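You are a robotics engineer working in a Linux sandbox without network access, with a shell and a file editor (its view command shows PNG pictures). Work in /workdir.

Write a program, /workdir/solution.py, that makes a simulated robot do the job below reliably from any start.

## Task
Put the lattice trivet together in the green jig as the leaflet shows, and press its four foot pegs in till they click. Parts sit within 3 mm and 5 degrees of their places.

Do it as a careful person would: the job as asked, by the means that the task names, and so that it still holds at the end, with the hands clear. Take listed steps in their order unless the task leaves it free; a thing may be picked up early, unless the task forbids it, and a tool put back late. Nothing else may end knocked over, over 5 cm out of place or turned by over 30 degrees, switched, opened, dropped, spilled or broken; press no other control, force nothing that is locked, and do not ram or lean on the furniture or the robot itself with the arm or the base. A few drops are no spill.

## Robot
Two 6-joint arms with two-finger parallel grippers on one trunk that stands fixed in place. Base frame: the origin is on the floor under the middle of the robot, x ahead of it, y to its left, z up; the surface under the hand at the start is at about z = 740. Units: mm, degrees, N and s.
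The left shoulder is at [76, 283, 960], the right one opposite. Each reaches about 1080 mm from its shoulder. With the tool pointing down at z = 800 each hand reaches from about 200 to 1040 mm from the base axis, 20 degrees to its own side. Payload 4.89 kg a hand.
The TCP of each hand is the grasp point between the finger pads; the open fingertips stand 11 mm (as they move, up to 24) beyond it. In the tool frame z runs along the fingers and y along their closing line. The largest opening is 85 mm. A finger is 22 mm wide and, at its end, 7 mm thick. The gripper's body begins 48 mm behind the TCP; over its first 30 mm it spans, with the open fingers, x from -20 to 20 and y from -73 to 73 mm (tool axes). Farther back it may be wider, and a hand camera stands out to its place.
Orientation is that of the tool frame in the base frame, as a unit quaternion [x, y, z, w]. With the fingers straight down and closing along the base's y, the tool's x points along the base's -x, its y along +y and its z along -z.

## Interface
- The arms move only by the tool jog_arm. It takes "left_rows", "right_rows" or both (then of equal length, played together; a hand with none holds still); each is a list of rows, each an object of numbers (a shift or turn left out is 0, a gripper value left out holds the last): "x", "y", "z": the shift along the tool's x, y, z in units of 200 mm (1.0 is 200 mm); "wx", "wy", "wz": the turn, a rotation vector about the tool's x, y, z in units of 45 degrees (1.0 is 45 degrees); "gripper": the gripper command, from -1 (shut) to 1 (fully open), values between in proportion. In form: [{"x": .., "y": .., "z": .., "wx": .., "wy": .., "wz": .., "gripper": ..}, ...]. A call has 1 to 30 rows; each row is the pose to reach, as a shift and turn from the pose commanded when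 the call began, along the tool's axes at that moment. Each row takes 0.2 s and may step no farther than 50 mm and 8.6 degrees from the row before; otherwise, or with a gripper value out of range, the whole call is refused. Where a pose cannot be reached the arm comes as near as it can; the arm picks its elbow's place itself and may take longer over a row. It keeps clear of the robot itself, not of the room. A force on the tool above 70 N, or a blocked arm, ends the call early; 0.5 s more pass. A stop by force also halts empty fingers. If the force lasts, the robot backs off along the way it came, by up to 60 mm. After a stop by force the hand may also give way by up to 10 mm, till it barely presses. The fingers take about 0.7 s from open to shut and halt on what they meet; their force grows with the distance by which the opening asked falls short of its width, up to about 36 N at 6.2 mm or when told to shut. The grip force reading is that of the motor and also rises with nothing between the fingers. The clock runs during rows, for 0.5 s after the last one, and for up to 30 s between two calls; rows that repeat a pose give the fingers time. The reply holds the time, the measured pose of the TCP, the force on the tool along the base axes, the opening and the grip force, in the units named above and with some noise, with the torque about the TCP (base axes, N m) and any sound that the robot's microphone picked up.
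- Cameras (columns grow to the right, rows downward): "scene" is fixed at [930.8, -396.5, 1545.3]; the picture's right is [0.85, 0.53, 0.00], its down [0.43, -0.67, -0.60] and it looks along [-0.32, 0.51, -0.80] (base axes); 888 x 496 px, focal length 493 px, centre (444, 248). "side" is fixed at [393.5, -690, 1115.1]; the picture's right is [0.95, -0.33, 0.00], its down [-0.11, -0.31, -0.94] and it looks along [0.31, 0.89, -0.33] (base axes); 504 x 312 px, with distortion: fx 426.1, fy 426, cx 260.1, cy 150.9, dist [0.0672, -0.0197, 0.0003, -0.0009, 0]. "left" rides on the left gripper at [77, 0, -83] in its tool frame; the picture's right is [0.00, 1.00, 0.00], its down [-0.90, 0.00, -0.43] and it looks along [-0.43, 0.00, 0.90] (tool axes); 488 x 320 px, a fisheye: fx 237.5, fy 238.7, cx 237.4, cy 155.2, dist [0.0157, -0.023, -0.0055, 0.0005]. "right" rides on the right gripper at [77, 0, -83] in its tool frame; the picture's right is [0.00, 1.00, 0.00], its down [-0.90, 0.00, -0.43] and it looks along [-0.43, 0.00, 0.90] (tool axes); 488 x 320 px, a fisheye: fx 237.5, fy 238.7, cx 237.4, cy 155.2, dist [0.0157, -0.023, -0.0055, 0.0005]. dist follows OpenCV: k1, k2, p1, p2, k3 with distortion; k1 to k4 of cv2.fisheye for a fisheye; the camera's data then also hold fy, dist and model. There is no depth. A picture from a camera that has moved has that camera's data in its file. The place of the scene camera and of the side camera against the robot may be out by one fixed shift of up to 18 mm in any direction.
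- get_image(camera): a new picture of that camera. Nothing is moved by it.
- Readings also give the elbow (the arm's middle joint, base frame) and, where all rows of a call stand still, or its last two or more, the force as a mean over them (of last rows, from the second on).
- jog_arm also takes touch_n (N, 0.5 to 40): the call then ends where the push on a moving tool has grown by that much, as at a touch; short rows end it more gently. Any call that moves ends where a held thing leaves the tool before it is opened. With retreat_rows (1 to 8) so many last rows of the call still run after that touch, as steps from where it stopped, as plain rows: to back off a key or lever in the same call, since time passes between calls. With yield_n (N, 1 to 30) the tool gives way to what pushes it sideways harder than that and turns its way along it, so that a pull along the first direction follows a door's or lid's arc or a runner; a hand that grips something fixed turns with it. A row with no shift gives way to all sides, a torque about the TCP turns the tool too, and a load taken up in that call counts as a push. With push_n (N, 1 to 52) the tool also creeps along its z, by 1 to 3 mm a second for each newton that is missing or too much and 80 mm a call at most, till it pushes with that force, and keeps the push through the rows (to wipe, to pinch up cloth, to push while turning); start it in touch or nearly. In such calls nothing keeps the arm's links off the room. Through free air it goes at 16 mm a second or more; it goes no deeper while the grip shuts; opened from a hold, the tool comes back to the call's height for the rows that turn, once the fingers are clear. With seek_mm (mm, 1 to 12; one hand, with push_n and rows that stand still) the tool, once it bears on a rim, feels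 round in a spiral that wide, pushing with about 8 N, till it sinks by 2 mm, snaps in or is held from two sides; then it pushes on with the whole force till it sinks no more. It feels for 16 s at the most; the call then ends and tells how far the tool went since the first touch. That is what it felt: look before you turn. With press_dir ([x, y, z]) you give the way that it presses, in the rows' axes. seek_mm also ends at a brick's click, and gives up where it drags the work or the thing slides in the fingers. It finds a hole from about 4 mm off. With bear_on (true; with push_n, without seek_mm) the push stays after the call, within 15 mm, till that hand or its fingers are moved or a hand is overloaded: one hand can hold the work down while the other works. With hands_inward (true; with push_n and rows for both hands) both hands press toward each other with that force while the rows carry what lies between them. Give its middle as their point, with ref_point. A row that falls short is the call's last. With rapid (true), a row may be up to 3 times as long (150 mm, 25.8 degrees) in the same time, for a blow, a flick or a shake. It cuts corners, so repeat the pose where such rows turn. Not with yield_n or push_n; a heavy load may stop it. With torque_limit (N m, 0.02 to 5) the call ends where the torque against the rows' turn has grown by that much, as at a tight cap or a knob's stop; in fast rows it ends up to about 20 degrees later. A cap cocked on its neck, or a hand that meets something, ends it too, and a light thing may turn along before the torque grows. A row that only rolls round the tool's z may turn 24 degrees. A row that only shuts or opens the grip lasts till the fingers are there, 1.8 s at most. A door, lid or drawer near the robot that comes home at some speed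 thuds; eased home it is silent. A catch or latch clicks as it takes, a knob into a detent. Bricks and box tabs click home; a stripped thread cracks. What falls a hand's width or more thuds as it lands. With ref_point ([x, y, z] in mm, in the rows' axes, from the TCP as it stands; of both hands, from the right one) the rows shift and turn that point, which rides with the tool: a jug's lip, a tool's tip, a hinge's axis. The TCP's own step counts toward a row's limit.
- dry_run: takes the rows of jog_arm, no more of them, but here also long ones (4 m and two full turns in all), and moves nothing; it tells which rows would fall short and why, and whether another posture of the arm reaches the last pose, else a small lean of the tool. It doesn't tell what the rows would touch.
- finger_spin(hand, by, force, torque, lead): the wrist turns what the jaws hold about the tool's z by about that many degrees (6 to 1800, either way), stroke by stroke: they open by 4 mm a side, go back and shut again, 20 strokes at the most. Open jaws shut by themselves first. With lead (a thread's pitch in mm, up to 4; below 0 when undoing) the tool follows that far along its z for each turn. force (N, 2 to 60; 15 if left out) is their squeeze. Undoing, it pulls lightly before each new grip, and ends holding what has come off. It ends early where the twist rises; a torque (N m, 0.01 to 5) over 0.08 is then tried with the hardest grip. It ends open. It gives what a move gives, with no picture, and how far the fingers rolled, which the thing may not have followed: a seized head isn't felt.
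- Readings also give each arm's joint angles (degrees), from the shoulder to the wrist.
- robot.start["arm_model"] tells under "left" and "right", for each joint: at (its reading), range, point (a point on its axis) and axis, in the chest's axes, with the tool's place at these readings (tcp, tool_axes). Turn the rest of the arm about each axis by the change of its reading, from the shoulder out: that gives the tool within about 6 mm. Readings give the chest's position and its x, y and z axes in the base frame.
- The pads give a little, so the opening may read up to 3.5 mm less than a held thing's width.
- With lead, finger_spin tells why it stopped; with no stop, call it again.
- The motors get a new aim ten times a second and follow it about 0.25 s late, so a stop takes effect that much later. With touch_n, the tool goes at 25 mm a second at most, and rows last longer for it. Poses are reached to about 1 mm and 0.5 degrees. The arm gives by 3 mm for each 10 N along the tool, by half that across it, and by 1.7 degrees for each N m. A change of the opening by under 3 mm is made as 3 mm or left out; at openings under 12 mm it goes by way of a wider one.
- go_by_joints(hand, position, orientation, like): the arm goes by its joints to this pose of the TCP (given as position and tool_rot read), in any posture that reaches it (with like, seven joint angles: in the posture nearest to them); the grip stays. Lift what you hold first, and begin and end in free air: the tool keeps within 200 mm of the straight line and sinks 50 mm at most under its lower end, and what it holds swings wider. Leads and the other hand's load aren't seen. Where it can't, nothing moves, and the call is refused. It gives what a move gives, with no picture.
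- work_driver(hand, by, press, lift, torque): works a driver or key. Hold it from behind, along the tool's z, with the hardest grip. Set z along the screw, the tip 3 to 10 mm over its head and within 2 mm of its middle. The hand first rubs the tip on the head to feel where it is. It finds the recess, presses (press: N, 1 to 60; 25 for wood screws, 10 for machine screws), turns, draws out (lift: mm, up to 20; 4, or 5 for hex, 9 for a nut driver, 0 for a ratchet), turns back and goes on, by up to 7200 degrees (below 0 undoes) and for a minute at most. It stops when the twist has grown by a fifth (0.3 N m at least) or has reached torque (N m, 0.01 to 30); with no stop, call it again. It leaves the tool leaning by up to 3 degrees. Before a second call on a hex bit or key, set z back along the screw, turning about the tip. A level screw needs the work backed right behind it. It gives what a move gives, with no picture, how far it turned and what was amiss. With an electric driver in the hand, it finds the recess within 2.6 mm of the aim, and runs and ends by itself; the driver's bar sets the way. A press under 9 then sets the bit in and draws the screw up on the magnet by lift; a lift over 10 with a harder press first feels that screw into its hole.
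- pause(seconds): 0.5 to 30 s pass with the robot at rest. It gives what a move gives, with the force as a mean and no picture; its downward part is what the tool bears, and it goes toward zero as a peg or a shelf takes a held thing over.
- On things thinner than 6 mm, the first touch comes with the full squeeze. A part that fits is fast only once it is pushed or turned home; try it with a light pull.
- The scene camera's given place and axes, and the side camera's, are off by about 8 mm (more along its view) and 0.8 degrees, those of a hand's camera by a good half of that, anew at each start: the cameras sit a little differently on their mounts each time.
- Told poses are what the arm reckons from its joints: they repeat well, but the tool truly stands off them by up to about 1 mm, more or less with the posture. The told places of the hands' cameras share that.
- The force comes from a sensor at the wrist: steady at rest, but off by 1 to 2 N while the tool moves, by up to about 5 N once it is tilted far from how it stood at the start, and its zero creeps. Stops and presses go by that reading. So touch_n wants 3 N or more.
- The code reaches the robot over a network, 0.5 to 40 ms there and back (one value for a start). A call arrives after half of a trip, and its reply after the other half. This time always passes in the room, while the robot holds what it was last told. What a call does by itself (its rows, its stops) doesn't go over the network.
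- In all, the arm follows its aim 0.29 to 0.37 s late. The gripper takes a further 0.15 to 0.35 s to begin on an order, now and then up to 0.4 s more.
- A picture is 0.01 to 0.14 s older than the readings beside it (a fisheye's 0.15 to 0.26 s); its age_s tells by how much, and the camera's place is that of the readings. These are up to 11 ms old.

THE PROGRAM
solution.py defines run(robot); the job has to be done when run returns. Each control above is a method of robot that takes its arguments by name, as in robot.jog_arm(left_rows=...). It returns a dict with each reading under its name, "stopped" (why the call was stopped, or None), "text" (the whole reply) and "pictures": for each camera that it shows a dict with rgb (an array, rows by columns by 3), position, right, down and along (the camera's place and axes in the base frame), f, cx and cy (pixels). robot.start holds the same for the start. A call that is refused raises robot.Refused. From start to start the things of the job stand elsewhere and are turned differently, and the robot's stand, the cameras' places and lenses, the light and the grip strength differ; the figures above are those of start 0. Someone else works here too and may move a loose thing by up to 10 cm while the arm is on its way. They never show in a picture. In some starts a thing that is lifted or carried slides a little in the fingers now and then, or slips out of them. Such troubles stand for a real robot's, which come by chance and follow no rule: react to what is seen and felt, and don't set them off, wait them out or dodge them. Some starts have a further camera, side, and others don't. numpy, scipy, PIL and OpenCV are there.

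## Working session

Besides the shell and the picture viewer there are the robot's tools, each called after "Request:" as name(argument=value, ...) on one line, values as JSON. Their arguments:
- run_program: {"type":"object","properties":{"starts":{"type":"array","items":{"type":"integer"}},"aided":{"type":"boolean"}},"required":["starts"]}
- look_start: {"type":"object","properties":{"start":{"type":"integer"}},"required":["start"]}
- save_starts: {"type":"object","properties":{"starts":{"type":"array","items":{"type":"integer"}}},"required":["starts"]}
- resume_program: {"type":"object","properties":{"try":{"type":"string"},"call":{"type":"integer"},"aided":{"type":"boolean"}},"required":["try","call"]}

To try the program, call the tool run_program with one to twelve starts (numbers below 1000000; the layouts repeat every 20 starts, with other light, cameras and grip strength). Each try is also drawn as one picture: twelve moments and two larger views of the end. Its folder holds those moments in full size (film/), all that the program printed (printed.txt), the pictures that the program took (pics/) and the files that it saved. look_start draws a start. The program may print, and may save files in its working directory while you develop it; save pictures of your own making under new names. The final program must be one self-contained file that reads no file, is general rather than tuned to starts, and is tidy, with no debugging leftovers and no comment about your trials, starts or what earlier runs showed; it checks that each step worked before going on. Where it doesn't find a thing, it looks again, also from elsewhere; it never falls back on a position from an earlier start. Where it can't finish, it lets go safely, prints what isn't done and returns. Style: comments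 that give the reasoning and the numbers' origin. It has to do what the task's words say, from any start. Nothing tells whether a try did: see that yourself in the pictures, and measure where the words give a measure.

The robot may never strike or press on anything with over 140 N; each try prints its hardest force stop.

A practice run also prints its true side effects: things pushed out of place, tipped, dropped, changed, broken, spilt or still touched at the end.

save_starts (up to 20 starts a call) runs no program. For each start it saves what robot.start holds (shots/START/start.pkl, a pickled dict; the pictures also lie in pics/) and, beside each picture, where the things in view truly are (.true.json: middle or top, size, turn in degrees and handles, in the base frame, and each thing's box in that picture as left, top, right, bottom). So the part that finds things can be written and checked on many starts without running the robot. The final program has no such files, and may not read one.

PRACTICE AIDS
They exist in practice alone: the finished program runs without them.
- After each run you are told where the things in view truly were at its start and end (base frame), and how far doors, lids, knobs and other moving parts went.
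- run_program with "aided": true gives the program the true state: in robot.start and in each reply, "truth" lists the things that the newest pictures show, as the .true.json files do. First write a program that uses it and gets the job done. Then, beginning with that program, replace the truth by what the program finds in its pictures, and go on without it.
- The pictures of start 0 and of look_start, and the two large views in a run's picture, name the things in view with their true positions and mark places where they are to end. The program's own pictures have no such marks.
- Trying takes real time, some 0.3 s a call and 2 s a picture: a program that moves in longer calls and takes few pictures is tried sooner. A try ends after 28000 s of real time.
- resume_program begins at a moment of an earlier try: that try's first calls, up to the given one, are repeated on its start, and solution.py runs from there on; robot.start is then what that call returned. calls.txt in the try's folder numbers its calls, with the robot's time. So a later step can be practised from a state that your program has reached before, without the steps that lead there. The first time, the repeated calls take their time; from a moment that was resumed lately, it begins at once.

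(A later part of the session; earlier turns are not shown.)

```bash
cd /workdir; cat src/c_arm.py src/d_plan.py
```

```text
# -------------------------------------------------------------------- moving

RELEASED = 28       # an opening that lets go of a slat or a peg
AIR = 18            # how much wider than a part the jaws open to take it
CLEARANCE = 10      # under a carried part: enough if it sags, and only a short fall


class Trouble(Exception):
    """A step failed in a way that another try may mend."""


class Arm:
    """One arm with its gripper and camera. `load` is the part it holds, at `held` in its frame."""

    def __init__(self, robot, side):
        self.robot, self.side, self.sign = robot, side, 1 if side == 'left' else -1
        self.read(robot.start)
        self.partner = self.load = self.held = self.plumb = None
        self.clicked, self.gripped = False, 0       # a peg's click was heard; the load's width
        self.camera = self.pose.inv() @ View(robot.start['pictures'][side]).pose
        self.gain = np.ones(3)          # the camera's white balance
        self.level = None               # the height of the jig's top, as this arm reckons it
        # Rows count from the commanded pose, which is never told, and the joints stick
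        # about 0.5 mm off it. So it is reckoned here, and corrected by a running mean.
        self.aim, self.readings = self.pose, np.ones(6)
        model = robot.start['arm_model'][side]
        chest = Pose(robot.start['chest position'], np.transpose(robot.start['chest axes']))
        real = [i for i, axis in enumerate(model['axis']) if np.any(axis)]
        self.home, self.ranges = np.array(model['at'])[real], np.array(model['range'])[real]
        self.axes = np.array(model['axis'])[real] @ chest.R.T
        self.pivots = chest(model['point'])[real]
        self.home_tool = chest @ Pose(model['tcp'], np.transpose(model['tool_axes']))

    def read(self, reply):
        self.pose = Pose(reply[self.side + '_position'],
                         Rotation.from_quat(reply[self.side + '_tool_rot']).as_matrix())
        self.gap = reply[self.side + '_finger_gap']
        self.reply = reply  #DBG

    def reaches(self, goal):
        """Whether the arm gets there in its first posture, with room in every joint."""
        if abs(angles_of(goal.R)[0]) > 135:
            return False
        joints = self.home.astype(float)
        for aim in between(self.home_tool, goal, (0.25, 0.5, 0.75, 1, 1, 1, 1)):
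            link, axes, pivots = Pose(), [], []
            for axis, pivot, angle in zip(self.axes, self.pivots, joints - self.home):
                axes.append(link.R @ axis)
                pivots.append(link(pivot))
                R = turn(*axis * angle)
                link = link @ Pose(pivot - R @ pivot, R)
            tool = link @ self.home_tool
            # Turns are weighed by the 300 mm from the wrist to the fingers.
            miss = np.r_[aim.p - tool.p, 300 * np.radians(turn_of(aim.R @ tool.R.T))]
            slope = np.c_[np.cross(axes, tool.p - pivots), 300 * np.array(axes)]
            joints += np.degrees(np.linalg.solve(slope @ slope.T + 100 * np.eye(6), slope @ miss))
        room = np.minimum(joints - self.ranges[:, 0], self.ranges[:, 1] - joints)
        # A straight elbow (third joint) or a straight wrist (fifth) makes the arm sluggish.
        return (np.linalg.norm(miss) < 2 and room.min() > 6 and joints[2] > 22
                and 25 < abs(joints[4]) < 155)

    def play(self, poses, gap=None, touching=False, **options):
        """Go through these poses, one a row. Gives False where a touch ended that early."""
        for first in range(0, len(poses), 30):
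            chunk = poses[first:first + 30]
            units = [200] * 3 + [45] * 3
            rows = [dict(zip(('x', 'y', 'z', 'wx', 'wy', 'wz'),
                             ((self.aim.inv() @ pose).vector() / units).tolist())) for pose in chunk]
            if gap is not None:
                rows[0]['gripper'] = gap / 42.5 - 1
            try:
                reply = self.robot.jog_arm(**{self.side + '_rows': rows}, **options)
            except self.robot.Refused as refusal:
                raise Trouble(f'a move was refused: {refusal}') from None
            self.read(reply)
            self.clicked |= 'snap' in str(reply.get('heard'))
            self.heard = reply.get('heard') or ''; self.heard and print('      heard', self.heard)  #DBG
            stopped = reply['stopped']
            self.reckon(chunk, stopped, touching, options)
            lost = 'left the tool' in (stopped or '')       # this may be told a call late
            if self.load and (lost or self.gap < self.gripped / 2):
                name, self.load.pose = self.load.name, self.pose @ self.held
                self.load = None
                raise Trouble(f'the {name} slipped out of the fingers')
            if stopped and not options and not lost:
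                raise Trouble(f'the arm was {stopped}')
            if stopped:
                return False
        return True

    def reckon(self, poses, stopped, touching, options):
        """Work out the commanded pose after a call."""
        if stopped and ('now the measured' in stopped or not options) or 'seek_mm' in options:
            self.aim, self.readings = self.pose, np.zeros(6)
        elif stopped or 'push_n' in options:                # those moves go straight down
            nearest = min(poses[::-1], key=lambda pose: np.linalg.norm(pose.p - self.pose.p))
            last = nearest if stopped else poses[-1]
            self.aim, self.readings[2] = last.raised(self.pose.p[2] - last.p[2]), 0
        elif touching:
            self.aim = poses[-1]
        else:
            aim = poses[-1]
            off = np.r_[self.pose.p - aim.p, turn_of(self.pose.R @ aim.R.T)]
            self.readings = np.minimum(self.readings + 1, 8)
            self.readings[np.abs(off) > 2.5] = 1            # too far for sticking joints
            off /= self.readings
            self.aim = Pose(aim.p + off[:3], turn(*off[3:]) @ aim.R)

    def go(self, *goals, step=35.0, settle=1, **options):
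        """Go straight from goal to goal, `step` mm and at most 7 degrees a row."""
        path = [self.aim]
        for goal in goals:
            far = np.linalg.norm(goal.p - path[-1].p) / step
            round_ = np.linalg.norm(angles_of(goal.R) - angles_of(path[-1].R)) / 7
            count = int(np.ceil(max(far, round_, 1)))
            path += between(path[-1], goal, np.arange(1, count + 1) / count)
        return self.play(path[1:] + path[-1:] * settle, **options)

    def feel(self, goal, force, step=1.5):
        """Creep toward a pose till the push has grown by `force`. Gives whether it did."""
        return not self.go(goal, step=step, settle=0, touching=True, touch_n=force)

    def bear(self, force, wiggle=0):
        """Press straight down, at rest or going round a spiral that wide and back."""
        rows = [self.aim] * 3
        if wiggle:
            radii = wiggle * np.interp(np.arange(28), (0, 14, 20, 27), (0.3, 1, 1, 0))
            rows = [Pose(self.aim.p + turn(z=50 * i)[:, 0] * r, self.aim.R) for i, r in enumerate(radii)] + rows[:2]
        self.play(rows, push_n=force, press_dir=(-self.aim.R[2]).tolist())

    def grip(self, gap):
        self.play([self.aim], gap=gap, touching=True)

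    def take(self, part, tool):
        """Bring the open fingers round a part, and shut them."""
        self.go(tool.backed(24), step=8)
        if self.feel(tool, 8, step=4):
            raise Trouble(f'the fingers met something beside the {part.name}')
        self.grip(0)
        if self.gap < STEM:
            raise Trouble(f'the fingers missed the {part.name}')
        self.load, self.gripped = part, self.gap
        self.held = in_jaws(part, self.pose.inv() @ part.pose)
        up = self.pose.R[2]
        self.plumb = turn(y=np.degrees(np.arctan2(up[0], up[2])))
        print('    grip %.1f' % self.gap, self.held.p, 'force', self.reply[self.side + '_gripper_force'])  #DBG

    def release(self, opening=RELEASED, back=30):
        """Ease off, open, and draw back along the fingers."""
        self.go(Pose((*self.aim.p[:2], self.pose.p[2] + 0.5), self.aim.R), touching=True)
        if self.load:
            self.load.pose, self.load = self.pose @ self.held, None
        self.grip(opening)
        self.go(self.aim.backed(back), step=10)

    def park(self):
        """Draw back to this arm's own side, where the other can't meet it."""
        spot = Pose((450, 400 * self.sign, TABLE + 240), attitude())
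        if np.linalg.norm(self.aim.p - spot.p) > 10:
            self.go(self.aim.raised(max(TABLE + 150 - self.aim.p[2], 0)), spot)

    def look(self):
        reply = self.robot.get_image(camera=self.side)
        view = View(reply['pictures'][self.side])
        view.pose = self.pose @ self.camera
        view.hand = [Hand(self.pose, self.gap)]
        view.truth = reply.get('truth'); view.picture = reply['pictures'][self.side]; view.gap = self.gap; view.keys = list(reply)  #DBG
        if self.load:
            self.load.pose = self.pose @ self.held
        return view


class Floor:
    """How high the model stands at each spot, in 1 mm cells, grown sideways by `margin`."""

    HALF = 700

    def __init__(self, jig, parts, margin=0):
        self.jig, self.board = jig.pose, jig.pose.p[2] - JIG_HEIGHT
        self.corner = jig.pose.p[:2] - self.HALF
        self.map = np.full((2 * self.HALF,) * 2, self.board - BOARD_HEIGHT, np.float32)
        bodies = [part.pose(solid.corners) for part in parts for solid in part.solids]
        for body in sorted(bodies, key=lambda corners: corners[:, 2].max()):
            hull = cv2.convexHull(np.round(body[:, :2] - self.corner).astype(np.int32))
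            cv2.fillConvexPoly(self.map, hull, float(body[:, 2].max()))
        self.map = cv2.dilate(self.map, np.ones((2 * margin + 1,) * 2, np.uint8))

    def __call__(self, points):
        cells = np.round(points[..., :2] - self.corner).astype(int).clip(0, 2 * self.HALF - 1)
        # The leaflet leans back behind the board: keep off it with a slope steeper than its own.
        behind = self.jig.inv()(points)[..., 0] - LEAFLET
        return np.maximum(self.map[cells[..., 1], cells[..., 0]], self.board - BOARD_HEIGHT + 2 * behind)

    def clearance(self, points):
        return (points[..., 2] - self(points)).min(-1)

    def bear(self, slat, pose):
        """The pose in which a slat let down here would lie: on its two highest supports."""
        points = slat.outline()
        heights = (self(pose(points)) - pose(points)[:, 2]).reshape(-1, 4).max(1)
        x = points[::4, 0]
        slopes = (heights[x > 0] - heights[x < 0, None]) / (x[x > 0] - x[x < 0, None])
        middles = heights[x > 0] - slopes * x[x > 0]
        pitch = np.degrees(np.arctan(slopes.flat[middles.argmax()]))
        return Pose(pose.p, turn(*np.cross(pose.R[:, 0], (0, 0, pitch))) @ pose.R).raised(middles.max())

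    def allows(self, tool):
        """Whether the wrist keeps from leaning out over the board's ends, where a wall may stand."""
        tip, wrist = np.abs(self.jig.inv()(tool([(0, 0, 0), (0, 0, -300)]))[:, 1])
        return wrist < max(tip, BOARD_Y[1]) + 30


# ------------------------------------------------------------------ planning

def tilt_of(pose):
    return np.degrees(np.arccos(np.clip(pose.R[2, 2], -1, 1)))


def roll_of(pose):
    """How far a slat is rolled about its length; 0 is the way up that it is used."""
    return np.degrees(np.arctan2(pose.R[2, 1], pose.R[2, 2]))


def slat_grasps(slat):
    """Flat on two faces. One that stands on an edge may also be pinched from above by two edges."""
    roll = roll_of(slat.pose)
    ways = [(0, face, (2, 0, -2, -4)) for face in range(-180, 181, 90) if abs(roll - face) < 55]
    askew = abs(wrap(roll, 90))
    if askew > 15:
        # The jaws don't square it then, and they ride up unless they pass its deeper edge.
        edge = np.hypot(WIDTH, HEIGHT) / 2 * np.sin(np.radians(48 - askew))
        ways.append((10, roll, (edge + 6, edge + 4)))
    for cost, face, depths in ways:
        # Steps of 4 mm find the cells of the lattice, which are 6 mm wider than a finger.
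        for spin, lean, along in itertools.product((0, 180), (0, 10, -10, 20), np.arange(-21, 22) * PITCH / 12):
            on_notch = face % 180 != 0 and abs(wrap(along, PITCH)) > 12     # little to bear on
            yield (cost + abs(face) / 9 + abs(lean) / 5 + abs(along) / 4 + 15 * on_notch,
                   Pose((along, 0, 0), turn(x=-face) @ attitude(spin, lean)), depths)


def peg_grasps(peg):
    if tilt_of(peg.pose) < 15:
        for spin, lean in itertools.product(range(0, 360, 30), (0, 10, 20)):
            yield lean / 5, Pose(R=attitude(spin - peg.pose.yaw(), lean)), (5, 3.5, 2, 0)
        return
    # A fallen peg is taken by the pads' corner, with the hand leaning part way toward its axis.
    # Hand and peg then share the right angle between them, and neither meets the surface.
    up, axis = peg.pose.R[2], peg.pose.R[:, 2]
    for spin, lean, corner in itertools.product((0, 180), range(-180, 180, 10), (0, -6, 6)):
        R = attitude(np.degrees(np.arctan2(up[1], up[0])) + spin, lean)
        camera_low = (peg.pose.R @ R)[2, 0] < 0
        yield abs(lean) / 10 + 3 * camera_low + abs(corner) / 6, Pose(R[:, 0] * corner, R), (5, 2, -1, -3)
    if abs(axis[2]) < 0.3:                  # lying along a wall, it has only its two ends free
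        for spin, aside in itertools.product((90, -90), (0, -3, 3, -6, 6)):
            R = peg.pose.R.T @ attitude(np.degrees(np.arctan2(axis[1], axis[0])) + spin)
            yield 20 + abs(aside), Pose(R[:, 0] * aside - (0, 0, STEM_LENGTH / 2), R), (4, 2)
    if axis[2] < -0.3:                      # head down in a cell of the lattice, only its stem
        for spin, lean in itertools.product(range(0, 360, 30), (0, 20, -20, 35, -35)):
            R = peg.pose.R.T @ attitude(spin, lean)
            yield 20 + 20 * abs(R[2, 1]), Pose((0, 0, -HEAD_HEIGHT / 2 - STEM_LENGTH + 4), R), (5, 2)


def grasps(part, yaw):
    """Tool poses in the part's frame that would hold it, each with its air, the best first.

    A depth is how far the fingertips reach past the grasped point. Deep, central and square is
    best, with little turning from `yaw`; leans are for what lies far away or askew. Where there
    is no room for more, 4 mm of air on each side will do.
    """
    ranked = []
    for cost, frame, depths in (peg_grasps if part.stuff == 'peg' else slat_grasps)(part):
        R = part.pose.R @ frame.R
        if R[2, 2] < -np.cos(np.radians(58)):       # any flatter and the hand's body touches
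            heading = angles_of(R)[0]
            cost += abs(heading) / 90 + abs(heading - yaw) / 400
            ranked += [(cost - depth + 30 * (air < AIR), frame.backed(tip_of(0) - depth), air)
                       for depth in depths for air in (AIR, 8)]
    return [option[1:] for option in sorted(ranked, key=lambda option: option[0])]


def width_of(part, held):
    """How wide the part is between the jaws."""
    return round(np.ptp(part.outline() @ held.R[1]))


def in_jaws(part, held):
    """How a part that lay at `held` in the tool's frame sits once the jaws have squared it."""
    across, axis = np.eye(3)[1], held.R[:, 2]
    if part.stuff == 'peg' and abs(axis[1]) < 0.7:
        face = (across - axis * axis[1]) / np.sqrt(1 - axis[1] ** 2)
    else:
        face = max(np.r_[held.R.T, -held.R.T], key=lambda normal: normal[1])
        if face[1] < np.cos(np.radians(14)):        # held by two edges, it stays as it is
            face = across
    R = turn(*np.degrees(np.cross(face, across))) @ held.R
    spread = part.outline() @ R[1]
    return Pose((held.p[0], -(spread.max() + spread.min()) / 2, held.p[2]), R)


def resting(part, held, jig, side):
    """Orientations in which to let a part go, the best first, each with the one that it falls into.

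    Let go within 28 degrees of lying on a face, a slat falls onto that face: its section
    tips only at about 40. A peg is laid with its head toward the arm's own side; on its
    head, it falls over from 35 degrees on.
    """
    if part.stuff == 'peg':
        turns = [attitude(yaw, lean) @ held.R for yaw in range(-120, 121, 30) for lean in range(-55, 56, 5)]
        turns.sort(key=lambda R: 4 * abs(R[2, 2]) - side * R[1, 2])
        return [(R, R) for R in turns if R[2, 2] > -np.cos(np.radians(40))]
    roll = roll_of(Pose(R=DOWN @ held.R))
    return [[jig.R @ turn(z=heading) @ turn(x=r) for r in (face + np.clip(wrap(roll - face), -short, short), face)]
            for face in (0, 90, -90, 180) if abs(wrap(roll - face)) < 58
            for short in (0, 14, 28) for heading in (90, -90, 0, 180)]


class Planner:
    """Works out how to move one part through the model as it stands."""

    def __init__(self, jig, scene, part):
        self.jig, self.part = jig.pose, part
        others = [other for other in scene if other is not part]
        self.floor, self.wide_floor = Floor(jig, others), Floor(jig, others, margin=4)

    def free(self, arm, tool, lift):
        return self.floor.allows(tool) and arm.reaches(tool) and arm.reaches(tool.raised(lift))

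    def hand_clearance(self, tool, *gaps):
        return min(self.floor.clearance(tool(hand_points(gap))) for gap in gaps)

    def clear_grasps(self, yaw):
        """The grasps, with their openings, that the fingers have room for even if 1 mm off."""
        for grasp, air in grasps(self.part, yaw):
            tool, width = self.part.pose @ grasp, width_of(self.part, grasp.inv())
            if all(self.hand_clearance(tool @ Pose((x, 0, 0)), width, width + air + 2) > 1.5 for x in both(1)):
                yield grasp, width + air

    def grasp(self, arms, place):
        """An arm, a grasp and an opening that bring the part to its place, or else nearer to that."""
        uses = functools.partial(self.way_in, place=place), self.handover, self.rest
        for use, options in zip(uses, itertools.tee(self.clear_grasps(angles_of(arms[0].aim.R)[0]), 3)):
            for grasp, opening in options:
                held = in_jaws(self.part, grasp.inv())
                for arm in arms:
                    if use(arm, held) and self.free(arm, self.part.pose @ grasp, 60):
                        return arm, grasp, opening
        return None

    def way_in(self, arm, held, place, allowed=None):
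        """The tool pose that puts the part, so held, into its place. None if there is none.

        A slat fits either way round, a peg in any. The hand may land `allowed` mm before
        the part is home. A peg only has to be started: the fingertips press it on from there.
        """
        peg, now = self.part.stuff == 'peg', angles_of((self.part.pose @ held.inv()).R)[0]
        if not peg and abs(held.R[1, 1]) < 0.99:    # its sides don't lie on the pads
            return None
        if allowed is None:
            allowed = GUIDED['peg'] - 1 if peg else -1
        options = []
        for spin in range(0, 360, 30 if peg else 180):
            tool = self.jig @ place.turned(z=spin) @ held.inv()
            if tool.R[2, 2] < -0.5:
                short, yaw = -self.hand_clearance(tool, WIDTH, RELEASED), angles_of(tool.R)[0]
                if short < allowed:
                    options.append((max(short, 0) + (abs(yaw) + 2 * abs(yaw - now)) / 90, tool))
        options.sort(key=lambda option: option[0])
        return next((tool for _, tool in options if self.free(arm, tool, 50)), None)

    def handover(self, arm, held):
        """The two tool poses that pass a slat, held by the wrong faces, to the other hand. Or None.

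        One hand can't roll far enough over a flat board. So each comes from its own side, rolled
        by 45 degrees, over the jig, and the second gets the slat a quarter turn nearer to upright.
        """
        if self.part.stuff == 'peg' or np.abs(held.R[1]).max() < 0.97:
            return None
        for heading, roll in itertools.product((0, 180), (45, -45, 135, -135)):
            slat = Pose(self.jig.p, turn(z=heading) @ turn(x=roll))
            give = slat @ held.inv()
            # The second hand takes the land that is farther from the first one's knuckles.
            land = slat.p - (np.copysign(PITCH, give.backed(60).p[0] - slat.p[0]), 0, 0)
            take = Pose(land, attitude(roll=45 * arm.sign)).backed(tip_of(0) - 5)
            square = abs(give.R[:, 2] @ take.R[:, 2]) < 0.1 and give.R[2, 2] < 0
            if square and slat.R[:, 2] @ (give.R[:, 2] - take.R[:, 2]) > 0.5:
                hand = hand_points(HEIGHT + AIR)
                lift = CLEARANCE - self.wide_floor.clearance(np.r_[give(hand), take(hand), slat(self.part.outline())])
                if self.free(arm, give.raised(lift), 50) and self.free(arm.partner, take.raised(lift), 50):
                    return give.raised(lift), take.raised(lift)
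        return None

    def rest(self, arm, held):
        """A tool pose that lays the part on a free spot of the board. None if there is none."""
        part, floor, side, peg = self.part, self.wide_floor, arm.sign, self.part.stuff == 'peg'
        places = self.jig(grid(range(*BOARD_X, 8), range(*BOARD_Y, 8), [-JIG_HEIGHT]))
        places = places[np.abs(floor(places) - floor.board) < 1]
        # Near the arm's own side there is the most freedom to take a peg again.
        handy = self.jig((0, side * 200, 0)) if peg else part.pose.p
        places = places[np.argsort(np.linalg.norm(places - handy, axis=1))]
        hand = np.vstack([hand_points(gap) for gap in (WIDTH, width_of(part, held) + AIR)])
        margin = -3 if peg else 1           # a peg may fall the last 3 mm
        for R, flat in resting(part, held, self.jig, side):
            tool = Pose((0, 0, -(part.outline() @ R[2]).min()), R) @ held.inv()
            if tool(hand)[:, 2].min() < margin:
                continue
            # Leave bare board all round it, for the fingers, and more where it may roll.
            room = (part.outline()[::3] @ flat.T)[:, None] + grid(*[(-AIR, 0, AIR)] * 2, [0]) * (1 + peg)
            spots = places[np.abs(floor(places[:, None] + room.reshape(-1, 3)) - floor.board).max(1) < 1]
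            spots = spots[floor.clearance(spots[:, None] + tool(hand)) > margin]
            for spot in spots[::max(len(spots) // 8, 1)]:
                if self.free(arm, Pose(spot + tool.p, tool.R), 50):
                    return Pose(spot + tool.p, tool.R)
        return None

    def way_out(self):
        """The shift, along a free way, that leaves the most room round a part that is hemmed in."""
        ends = [(0, 0, 4), (0, 0, -20)] if self.part.stuff == 'peg' else [(-88, 0, 0), (88, 0, 0)]
        core = self.part.pose(np.linspace(*ends, 23)) - (0, 0, 3)
        ways = np.array([self.jig.R @ turn(z=angle)[:, 0] for angle in range(0, 360, 15)])
        ring = (core[:, None] + 25 * ways).reshape(-1, 3)
        options = []
        for way, far in itertools.product(ways, range(30, 91, 15)):
            swept = core + np.linspace(6, far, 20)[:, None, None] * way
            stays_up = self.floor(core[11] + far * way) >= min(self.floor(core[11]), self.floor.board) - 1
            if stays_up and self.wide_floor.clearance(swept).min() > 0:
                room = np.mean(self.floor(ring + far * way) < ring[:, 2])
                options.append((room - far / 2000, far * way))
        return max(options, key=lambda option: option[0])[1] if options else None

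    def route(self, arm, goal):
        """Tool poses that carry the load to a goal, low over the model, so that a slip is a short fall.

        Of several curves, the one is taken that passes over the least. None if there is none.
        """
        points = np.vstack([arm.held(self.part.outline()), hand_points(WIDTH)])
        start, shares = arm.aim, np.linspace(0, 1, 61)
        turns = [pose.R for pose in between(start, goal, np.minimum(shares / 0.7, 1))]
        body = points @ np.transpose(turns, (0, 2, 1))
        routes = []
        for bend in grid(*[range(-160, 161, 80)] * 2):
            line = np.zeros((len(shares), 3))
            line[:, :2] = start.p[:2] + shares[:, None] * (goal.p - start.p)[:2] + np.outer(2 * shares * (1 - shares), bend)
            line[:, 2] = CLEARANCE - self.wide_floor.clearance(body + line[:, None])
            fall = line[:, 2] + body[:, :, 2].min(1) - self.floor.board
            routes.append((np.linalg.norm(np.diff(line[:, :2], axis=0), axis=1) @ fall[1:].clip(CLEARANCE) ** 2, line))
        for _, line in sorted(routes, key=lambda route: route[0]):
            # Rise early and sink late, by 1 mm for each mm of the way.
            apart = np.linalg.norm(line[:, None, :2] - line[:, :2], axis=2)
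            line[:, 2] = (line[:, 2] - (apart - 8).clip(0)).max(1)
            path = [Pose(p, R) for p, R in zip(line, turns)]
            if all(self.floor.allows(pose) and arm.reaches(pose) for pose in path[::10]):
                return path
        return None
```

```bash
cd /workdir; sed -n 1,330p src/e_job.py
```

```text
# ------------------------------------------------------------------- the job

class GiveUp(Exception):
    """The job can't be finished."""


CATCH = 6           # a peg stops up to so far above its seat, on its catch or on the lower slat
DRILLED = 0.06      # hole contrast: a plain slat shows none, a drilled one 0.12 and more
SEATED = 2.2        # touch is true to 1.2 mm, and the lowest rim is 4 mm above a seat
SPARE_TRIES = 24    # two for each step


class Job:
    def __init__(self, robot):
        self.robot = robot
        self.arms = left, right = Arm(robot, 'left'), Arm(robot, 'right')
        left.partner, right.partner = right, left
        self.arm = None                 # the one at work; the other is parked
        self.jig = None
        self.parts, self.racks = [], []
        self.in_work = None             # the part whose step is under way
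        self.lost = None                # what the model held of it, after its step failed
        self.only_pressed = False       # that step had left the part lying and only pressed it

    def run(self):
        self.find_jig()
        for arm in sorted(self.arms, key=lambda arm: arm is not self.arm):
            self.calibrate(arm)
            self.take_stock()
        inspected = False
        for _ in range(len(STEPS) + SPARE_TRIES):
            try:
                if self.in_work:
                    self.start_over()
                for stuff in ENTRY:
                    while self.missing(stuff):
                        self.search(stuff, (self.lost or self.jig).pose.p)
                if self.to_do():
                    self.install(*self.to_do()[0])
                elif inspected:
                    return
                else:
                    inspected = True
                    self.inspect()
            except Trouble as trouble:
                print(f'{trouble}; trying again')
        raise GiveUp('too many tries failed')

    # ---- the model

    def scene(self):
        return [self.jig, Part('board', self.jig.pose)] + self.racks + self.parts if self.jig else []

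    def seated(self, stuff=None):
        return [part for part in self.parts if part.place and stuff in (None, part.stuff)]

    def loose(self, stuff):
        return [part for part in self.parts if not part.place and part.stuff == stuff]

    def missing(self, stuff):
        return 4 - sum(part.stuff == stuff for part in self.parts)

    def to_do(self):
        filled = [part.place for part in self.seated()]
        return [step for step in STEPS if step[2] not in filled]

    def board(self):
        return self.arm.level - JIG_HEIGHT

    def planner(self, part):
        return Planner(self.jig, self.scene(), part)

    def move_jig(self, pose):
        self.jig.pose = pose
        for part in self.seated():
            part.pose = pose @ part.place

    def look(self):
        """A picture from the working hand, its colours balanced on the bare board."""
        arm, view = self.arm, self.arm.look()
        if self.jig:
            side = np.arange(120, BOARD_Y[1], 10)
            board = grid(range(-100, 190, 10), np.r_[-side, side], [-JIG_HEIGHT])
            uv = view.project(self.jig.pose(board))[None]
            free = usable(view, draw(view, [])[2]).astype(np.float32)
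            colours = sample(view.rgb, uv)[sample(free, uv, outside=0) > 0.9]
            if len(colours) > 150:
                arm.gain = COLOURS['board'][0] / np.maximum(np.median(colours, axis=0), 10)
        view.rgb = view.rgb * arm.gain.astype(np.float32)
        return view

    # ---- moving the empty hand

    def travel(self, goal, gap):
        """Go to a pose over the top of everything on the board."""
        arm = self.arm
        safe = (self.jig.pose.p[2] if self.jig else TABLE + 50) + 80
        over = [pose.raised(max(safe - pose.p[2], 0)) for pose in (arm.aim, goal)]
        if arm.aim.p[2] < safe - 1 and abs(gap - arm.gap) > 3:
            arm.go(over[0], settle=0)       # the fingers change only in free air
        arm.go(*over, goal, gap=gap, settle=2)

    def use(self, arm):
        if arm is not self.arm:
            arm.partner.park()
            self.arm = arm

    def nearest_first(self, *points):
        """The arms, by their distance from these points. A change of arms counts as 60 mm."""
        def distance(arm):
            far = np.linalg.norm(np.array(points)[:, :2] - arm.pivots[0, :2], axis=1).max()
            return far + 60 * (arm is not self.arm)
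        return sorted(self.arms, key=distance)

    def view_of(self, point, height, yaw=0, lean=0):
        """Look at a point from the working hand, leaning more if it is far. None if out of reach."""
        floor = self.jig and Floor(self.jig, self.scene())
        for more in (0, 15, 30):
            R = attitude(yaw * (1 - more / 45), lean + more)
            eye, along = self.arm.camera.p, self.arm.camera.R[:, 2]
            goal = Pose(point - R @ (eye + along * (height - eye[2]) / along[2]), R)
            clear = not floor or floor.allows(goal) and floor.clearance(goal(hand_points(85))) > 20
            if clear and self.arm.reaches(goal):
                self.travel(goal, gap=85)
                return self.look()
        return None

    def views_of(self, point, height, sides=(-110, 0, 110)):
        """Views of a point from different sides, for its height to show."""
        self.use(self.nearest_first(point)[0])
        views = [self.view_of(point, height, yaw, 10) for yaw in sides]
        return [view for view in views if view]

    def sweep(self, points, first):
        """Views from high over these points, those near `first` first."""
        for point in sorted(points, key=lambda point: np.linalg.norm(point - first)):
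            self.use(self.nearest_first(point)[0])
            view = self.view_of(point, 210)
            if view:
                yield point, view

    # ---- finding the jig

    def find_jig(self):
        level = TABLE + BOARD_HEIGHT + JIG_HEIGHT
        middle = np.array([650, 0, level])                  # of the arms' reach
        first = [(middle, [View(picture) for picture in self.robot.start['pictures'].values()])]
        table = grid((450, 620, 790), (-450, -225, 0, 225, 450), [level])
        later = ((point, [view]) for point, view in self.sweep(table, middle))
        for point, views in itertools.chain(first, later):
            for _, pose in spots(views, [], 'jig', [level], point[:2], (450, 650))[:2]:
                self.use(self.nearest_first(pose.p)[0])
                view = self.view_of(pose.p, 150)
                for _, pose in spots([view], [], 'jig', [level], pose.p[:2], (220, 220))[:1] if view else ():
                    pose = self.locate(view, pose)
                    if pose:
                        self.jig = Part('jig', pose.levelled(pose.p[2]))
                        return
        raise GiveUp('the green jig was not found')

    @staticmethod
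    def locate(view, guess):
        """The empty jig's pose by one view, or None. A raw camera may put it 20 mm off the guess."""
        results = []
        for shift in sorted(grid((0, -12, 12), (0, -12, 12), [0]), key=np.linalg.norm):
            jig = Part('jig', Pose(guess.p + shift, guess.R))
            results.append((fit([view], [], jig, (20, 20, 20, 3, 3, 5), (12, 6, 4, 2)), jig.pose))
            if results[-1][0] > 0.8:
                break
        support, pose = max(results, key=lambda result: result[0])
        print('      locate', len(results), '%.2f' % support)  #DBG
        return pose if support > 0.5 else None

    def calibrate(self, arm):
        """Find how the camera sits on the hand, from five views of the empty jig.

        Its told pose is off by some 5 mm and 0.5 degrees. Turned and leaned views
        agree on the jig's place only with that error taken out.
        """
        self.use(arm)
        jig, sights = self.jig, []
        for height, yaw, lean in ((110, 0, 0), (70, 80, 0), (70, -80, 0), (70, 0, 22), (80, 0, -15),
                                  (100, 50, 15), (100, -50, 15), (120, 110, 0), (120, -110, 0)):
            view = len(sights) < 5 and self.view_of(jig.pose.p, height, yaw, lean)
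            seen = view and self.locate(view, jig.pose)
            if seen:
                sights.append((view.pose, view.pose.inv() @ seen))
        if len(sights) < 4:
            raise GiveUp(f'the {arm.side} camera does not show the jig clearly')
        corners = grid(both(70), both(70), [0])

        def misses(x):
            true = Pose(x[6:9], turn(z=x[9]))(corners)
            apart = [(told.nudged(x[:6]) @ seen)(corners) - true for told, seen in sights]
            return np.r_[np.ravel(apart), x[:3] / 30, x[3:6] / 5]       # the error is small

        x = least_squares(misses, np.r_[np.zeros(6), jig.pose.p, jig.pose.yaw()], loss='soft_l1', f_scale=0.3).x
        arm.camera, arm.level = arm.camera.nudged(x[:6]), x[8]
        jig.pose = Pose(x[6:9], turn(z=x[9]))
        print('calib', arm.side, x, len(sights), 'rms %.2f' % np.sqrt(np.mean(misses(x) ** 2)))  #DBG

    def check_jig(self, views):
        """Fit the jig, with what is seated in it. It shifts in its battens, and the board is loose."""
        level = self.jig.pose.levelled(self.arm.level)

        def fits(guess, sigma, reaches):
            self.move_jig(guess)
            support = fit(views, self.scene(), self.jig, sigma, reaches, riders=self.seated())
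            print('      jig', (level.inv() @ self.jig.pose).vector(), '%.2f' % support)  #DBG
            return support > 0.45

        if fits(level, (3, 3, 1, 0.3, 0.3, 1), (4, 2)):
            return
        found = spots(views, [], 'jig', [level.p[2]], level.p[:2], (250, 250))[:1]
        if not any(fits(guess, (20, 20, 1, 0.3, 0.3, 5), (16, 8, 4, 2))
                   for guess in [level] + [pose for _, pose in found]):
            self.move_jig(level)
            raise Trouble('the jig does not show where it was')
        moved = self.jig.pose.levelled(level.p[2]) @ level.inv()
        if np.linalg.norm(self.jig.pose.p - level.p) > 4:       # beyond its play: the board moved
            for part in self.racks + self.parts:
                if not part.place:
                    part.pose = moved @ part.pose

    def check_seated(self, views):
        """What is seated but doesn't show in its place counts as loose, and its step is done anew."""
        for part in self.seated():
            shown, drawn = agreement(views, self.scene(), part)
            drawn > 100 and shown < 0.1 * drawn and print('      seated?', part.name, part.place.p[:2], '%.0f of %.0f' % (shown, drawn))  #DBG
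            if drawn > 100 and shown < -0.1 * drawn:
                part.place = None
                raise Trouble(f'a {part.name} does not show in its place')

    def inspect(self):
        views = self.views_of(self.jig.pose.p, 130)
        self.check_jig(views)
        self.check_seated(views)

    # ---- finding the parts

    def identify(self, views, stuff, top, jumbled):
        """Add the part whose top is seen about there to the model. A jumbled one may lie any way."""
        part, floor = Part(stuff, top), Floor(self.jig, self.scene())
        if stuff == 'peg':
            guesses, sigma = [top.raised(-HEAD_HEIGHT / 2)], (5, 5, 5, 15, 15, 0)
            if jumbled:
                guesses += [top.raised(-3).turned(x=180)] + [
                    top.raised(-3).turned(z=heading).turned(x=tilt)
                    for tilt in (90, 50, 120) for heading in range(0, 360, 30)]
        else:
            guesses = [top.raised(-HEIGHT / 2).turned(x=roll) for roll in range(-180, 180, 45 if jumbled else 90)]
            sigma = 8, 6, 6, 15, 5, 4
            if jumbled:
                guesses += [floor.bear(part, pose) for pose in guesses]

        def choose(poses, reaches):
            # A slat seldom turns right over, so that needs the better fit.
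            weights = [1 - abs(roll_of(pose)) / 1500 * (stuff != 'peg') for pose in poses]
            return fit_best(views, self.scene(), part, list(zip(weights, poses)), sigma, reaches)

        support = choose(guesses, (10, 5, 2) if jumbled else (6, 3, 2))
        if jumbled and stuff != 'peg':      # its long edges may have caught on, a notch or a face off
            support = choose([part.pose.nudged((along, 0, 0, roll, 0, 0))
                              for along in (0, -PITCH / 2, PITCH / 2) for roll in (0, 90, 180, -90)], (6, 3, 2))
        shown, drawn = agreement(views, self.scene(), part)
        print('    identify', stuff, '%.2f' % support, '%.0f/%.0f' % (shown, drawn), self.say(part, views), 'roll %.0f' % roll_of(part.pose), stuff != 'peg' and hole_contrast(views, self.scene(), part))  #DBG
        if support < (0.25 if stuff == 'peg' else 0.35) or shown < 0.15 * drawn:
            return
        if self.lost and self.lost.stuff == stuff:          # it is most likely the same one
            part.holes_seen = np.clip(self.lost.holes_seen, -4, 4)
        self.parts.append(part)
        self.square_up(part, floor)
        self.judge_holes(views, part, 0.3 if jumbled else 1)

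    def judge_holes(self, views, part, weight):
        """Add what the views show of a slat's holes. Of each wood, the likeliest two are drilled."""
        if part.stuff == 'peg':
            return
        contrast = hole_contrast(views, self.scene(), part)
        if contrast is not None and tilt_of(part.pose) < 45:
            part.holes_seen += weight * np.clip(contrast / DRILLED - 1, -1, 1)
        slats = [slat for slat in self.parts if slat.stuff == part.stuff]
        for rank, slat in enumerate(sorted(slats, key=lambda slat: -slat.holes_seen)):
            slat.drilled = rank < 2

    def square_up(self, part, floor):
        """What stands nearly upright in the rack, or lies nearly flat, does so exactly."""
        pose, ground = part.pose, floor(part.pose.p) + self.board() - floor.board
        height, tilt = pose.p[2] - ground, tilt_of(pose)
        if ground > self.board() + 1:
            return
        if part.stuff != 'peg':
            propped = abs(pose.R[2, 0]) > 0.02 and floor(pose(part.outline())).max() > floor(pose.p)
            if tilt < 15 and not propped and abs(height - HEIGHT / 2) < 6:
                part.pose = pose.levelled(ground + HEIGHT / 2)
        elif tilt < 20 and abs(height - RACKED) < 4:
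            part.pose = pose.levelled(ground + RACKED)
            self.racks.append(Part('rack', Pose((*pose.p[:2], ground + RACK_HEIGHT), self.jig.pose.R)))
        elif abs(tilt - 90) < 12 and abs(height - HEAD) < 3:
            heading = np.degrees(np.arctan2(pose.R[1, 2], pose.R[0, 2]))
            part.pose = Pose((*pose.p[:2], ground + HEAD), turn(z=heading) @ turn(y=90))

    def take_stock(self):
        """Find the parts on the working arm's half of the board."""
        side = self.arm.sign
        views = [self.view_of(self.jig.pose((x, side * y, 0)), 150) for x, y in ((-10, 245), (120, 260), (160, 80))]
        views = [view for view in views if view]
        middle = self.jig.pose((np.mean(BOARD_X), side * BOARD_Y[1] / 2, 0))[:2]
        for stuff, height in (('walnut', HEIGHT), ('maple', HEIGHT), ('peg', RACKED + HEAD_HEIGHT / 2)):
            for score, top in spots(views, self.scene(), stuff, [self.board() + height], middle, (260, 260)):
                x, y, _ = self.jig.pose.inv()(top.p)
                if score > 0.4 and BOARD_X[0] < x < BOARD_X[1] and side * y > 0 and self.missing(stuff):
                    self.identify(views, stuff, top, jumbled=False)

    def search(self, stuff, near):
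        """Find a part that the model lacks: round `near` first, then all over the board."""
        levels = self.board() + np.arange(-7, 56, 6.2)
        lacking, floor = self.missing(stuff), Floor(self.jig, self.scene())
        # A part may be moved by 100 mm, and a peg may roll. But behind the board stands the
        # leaflet, with pictures of the parts, and beyond its ends lie other wooden things.
        lo, hi = np.transpose([BOARD_X, BOARD_Y]) + [(-300, -150), (100, 150)]

        def candidates(views, point, half):
            found = spots(views, self.scene(), stuff, levels, point[:2], (half, half), floor) if views else []
            print('    spots', [('%.2f' % s, np.round(self.jig.pose.inv()(p.p))) for s, p in found[:4]])  #DBG
            # A peg's spot scores 1/3 where it is merely hidden.
            return [top for score, top in found[:3] if score > (0.36 if stuff == 'peg' else 0.25)
                    and np.all(np.abs(2 * self.jig.pose.inv()(top.p)[:2] - lo - hi) < hi - lo)]
```

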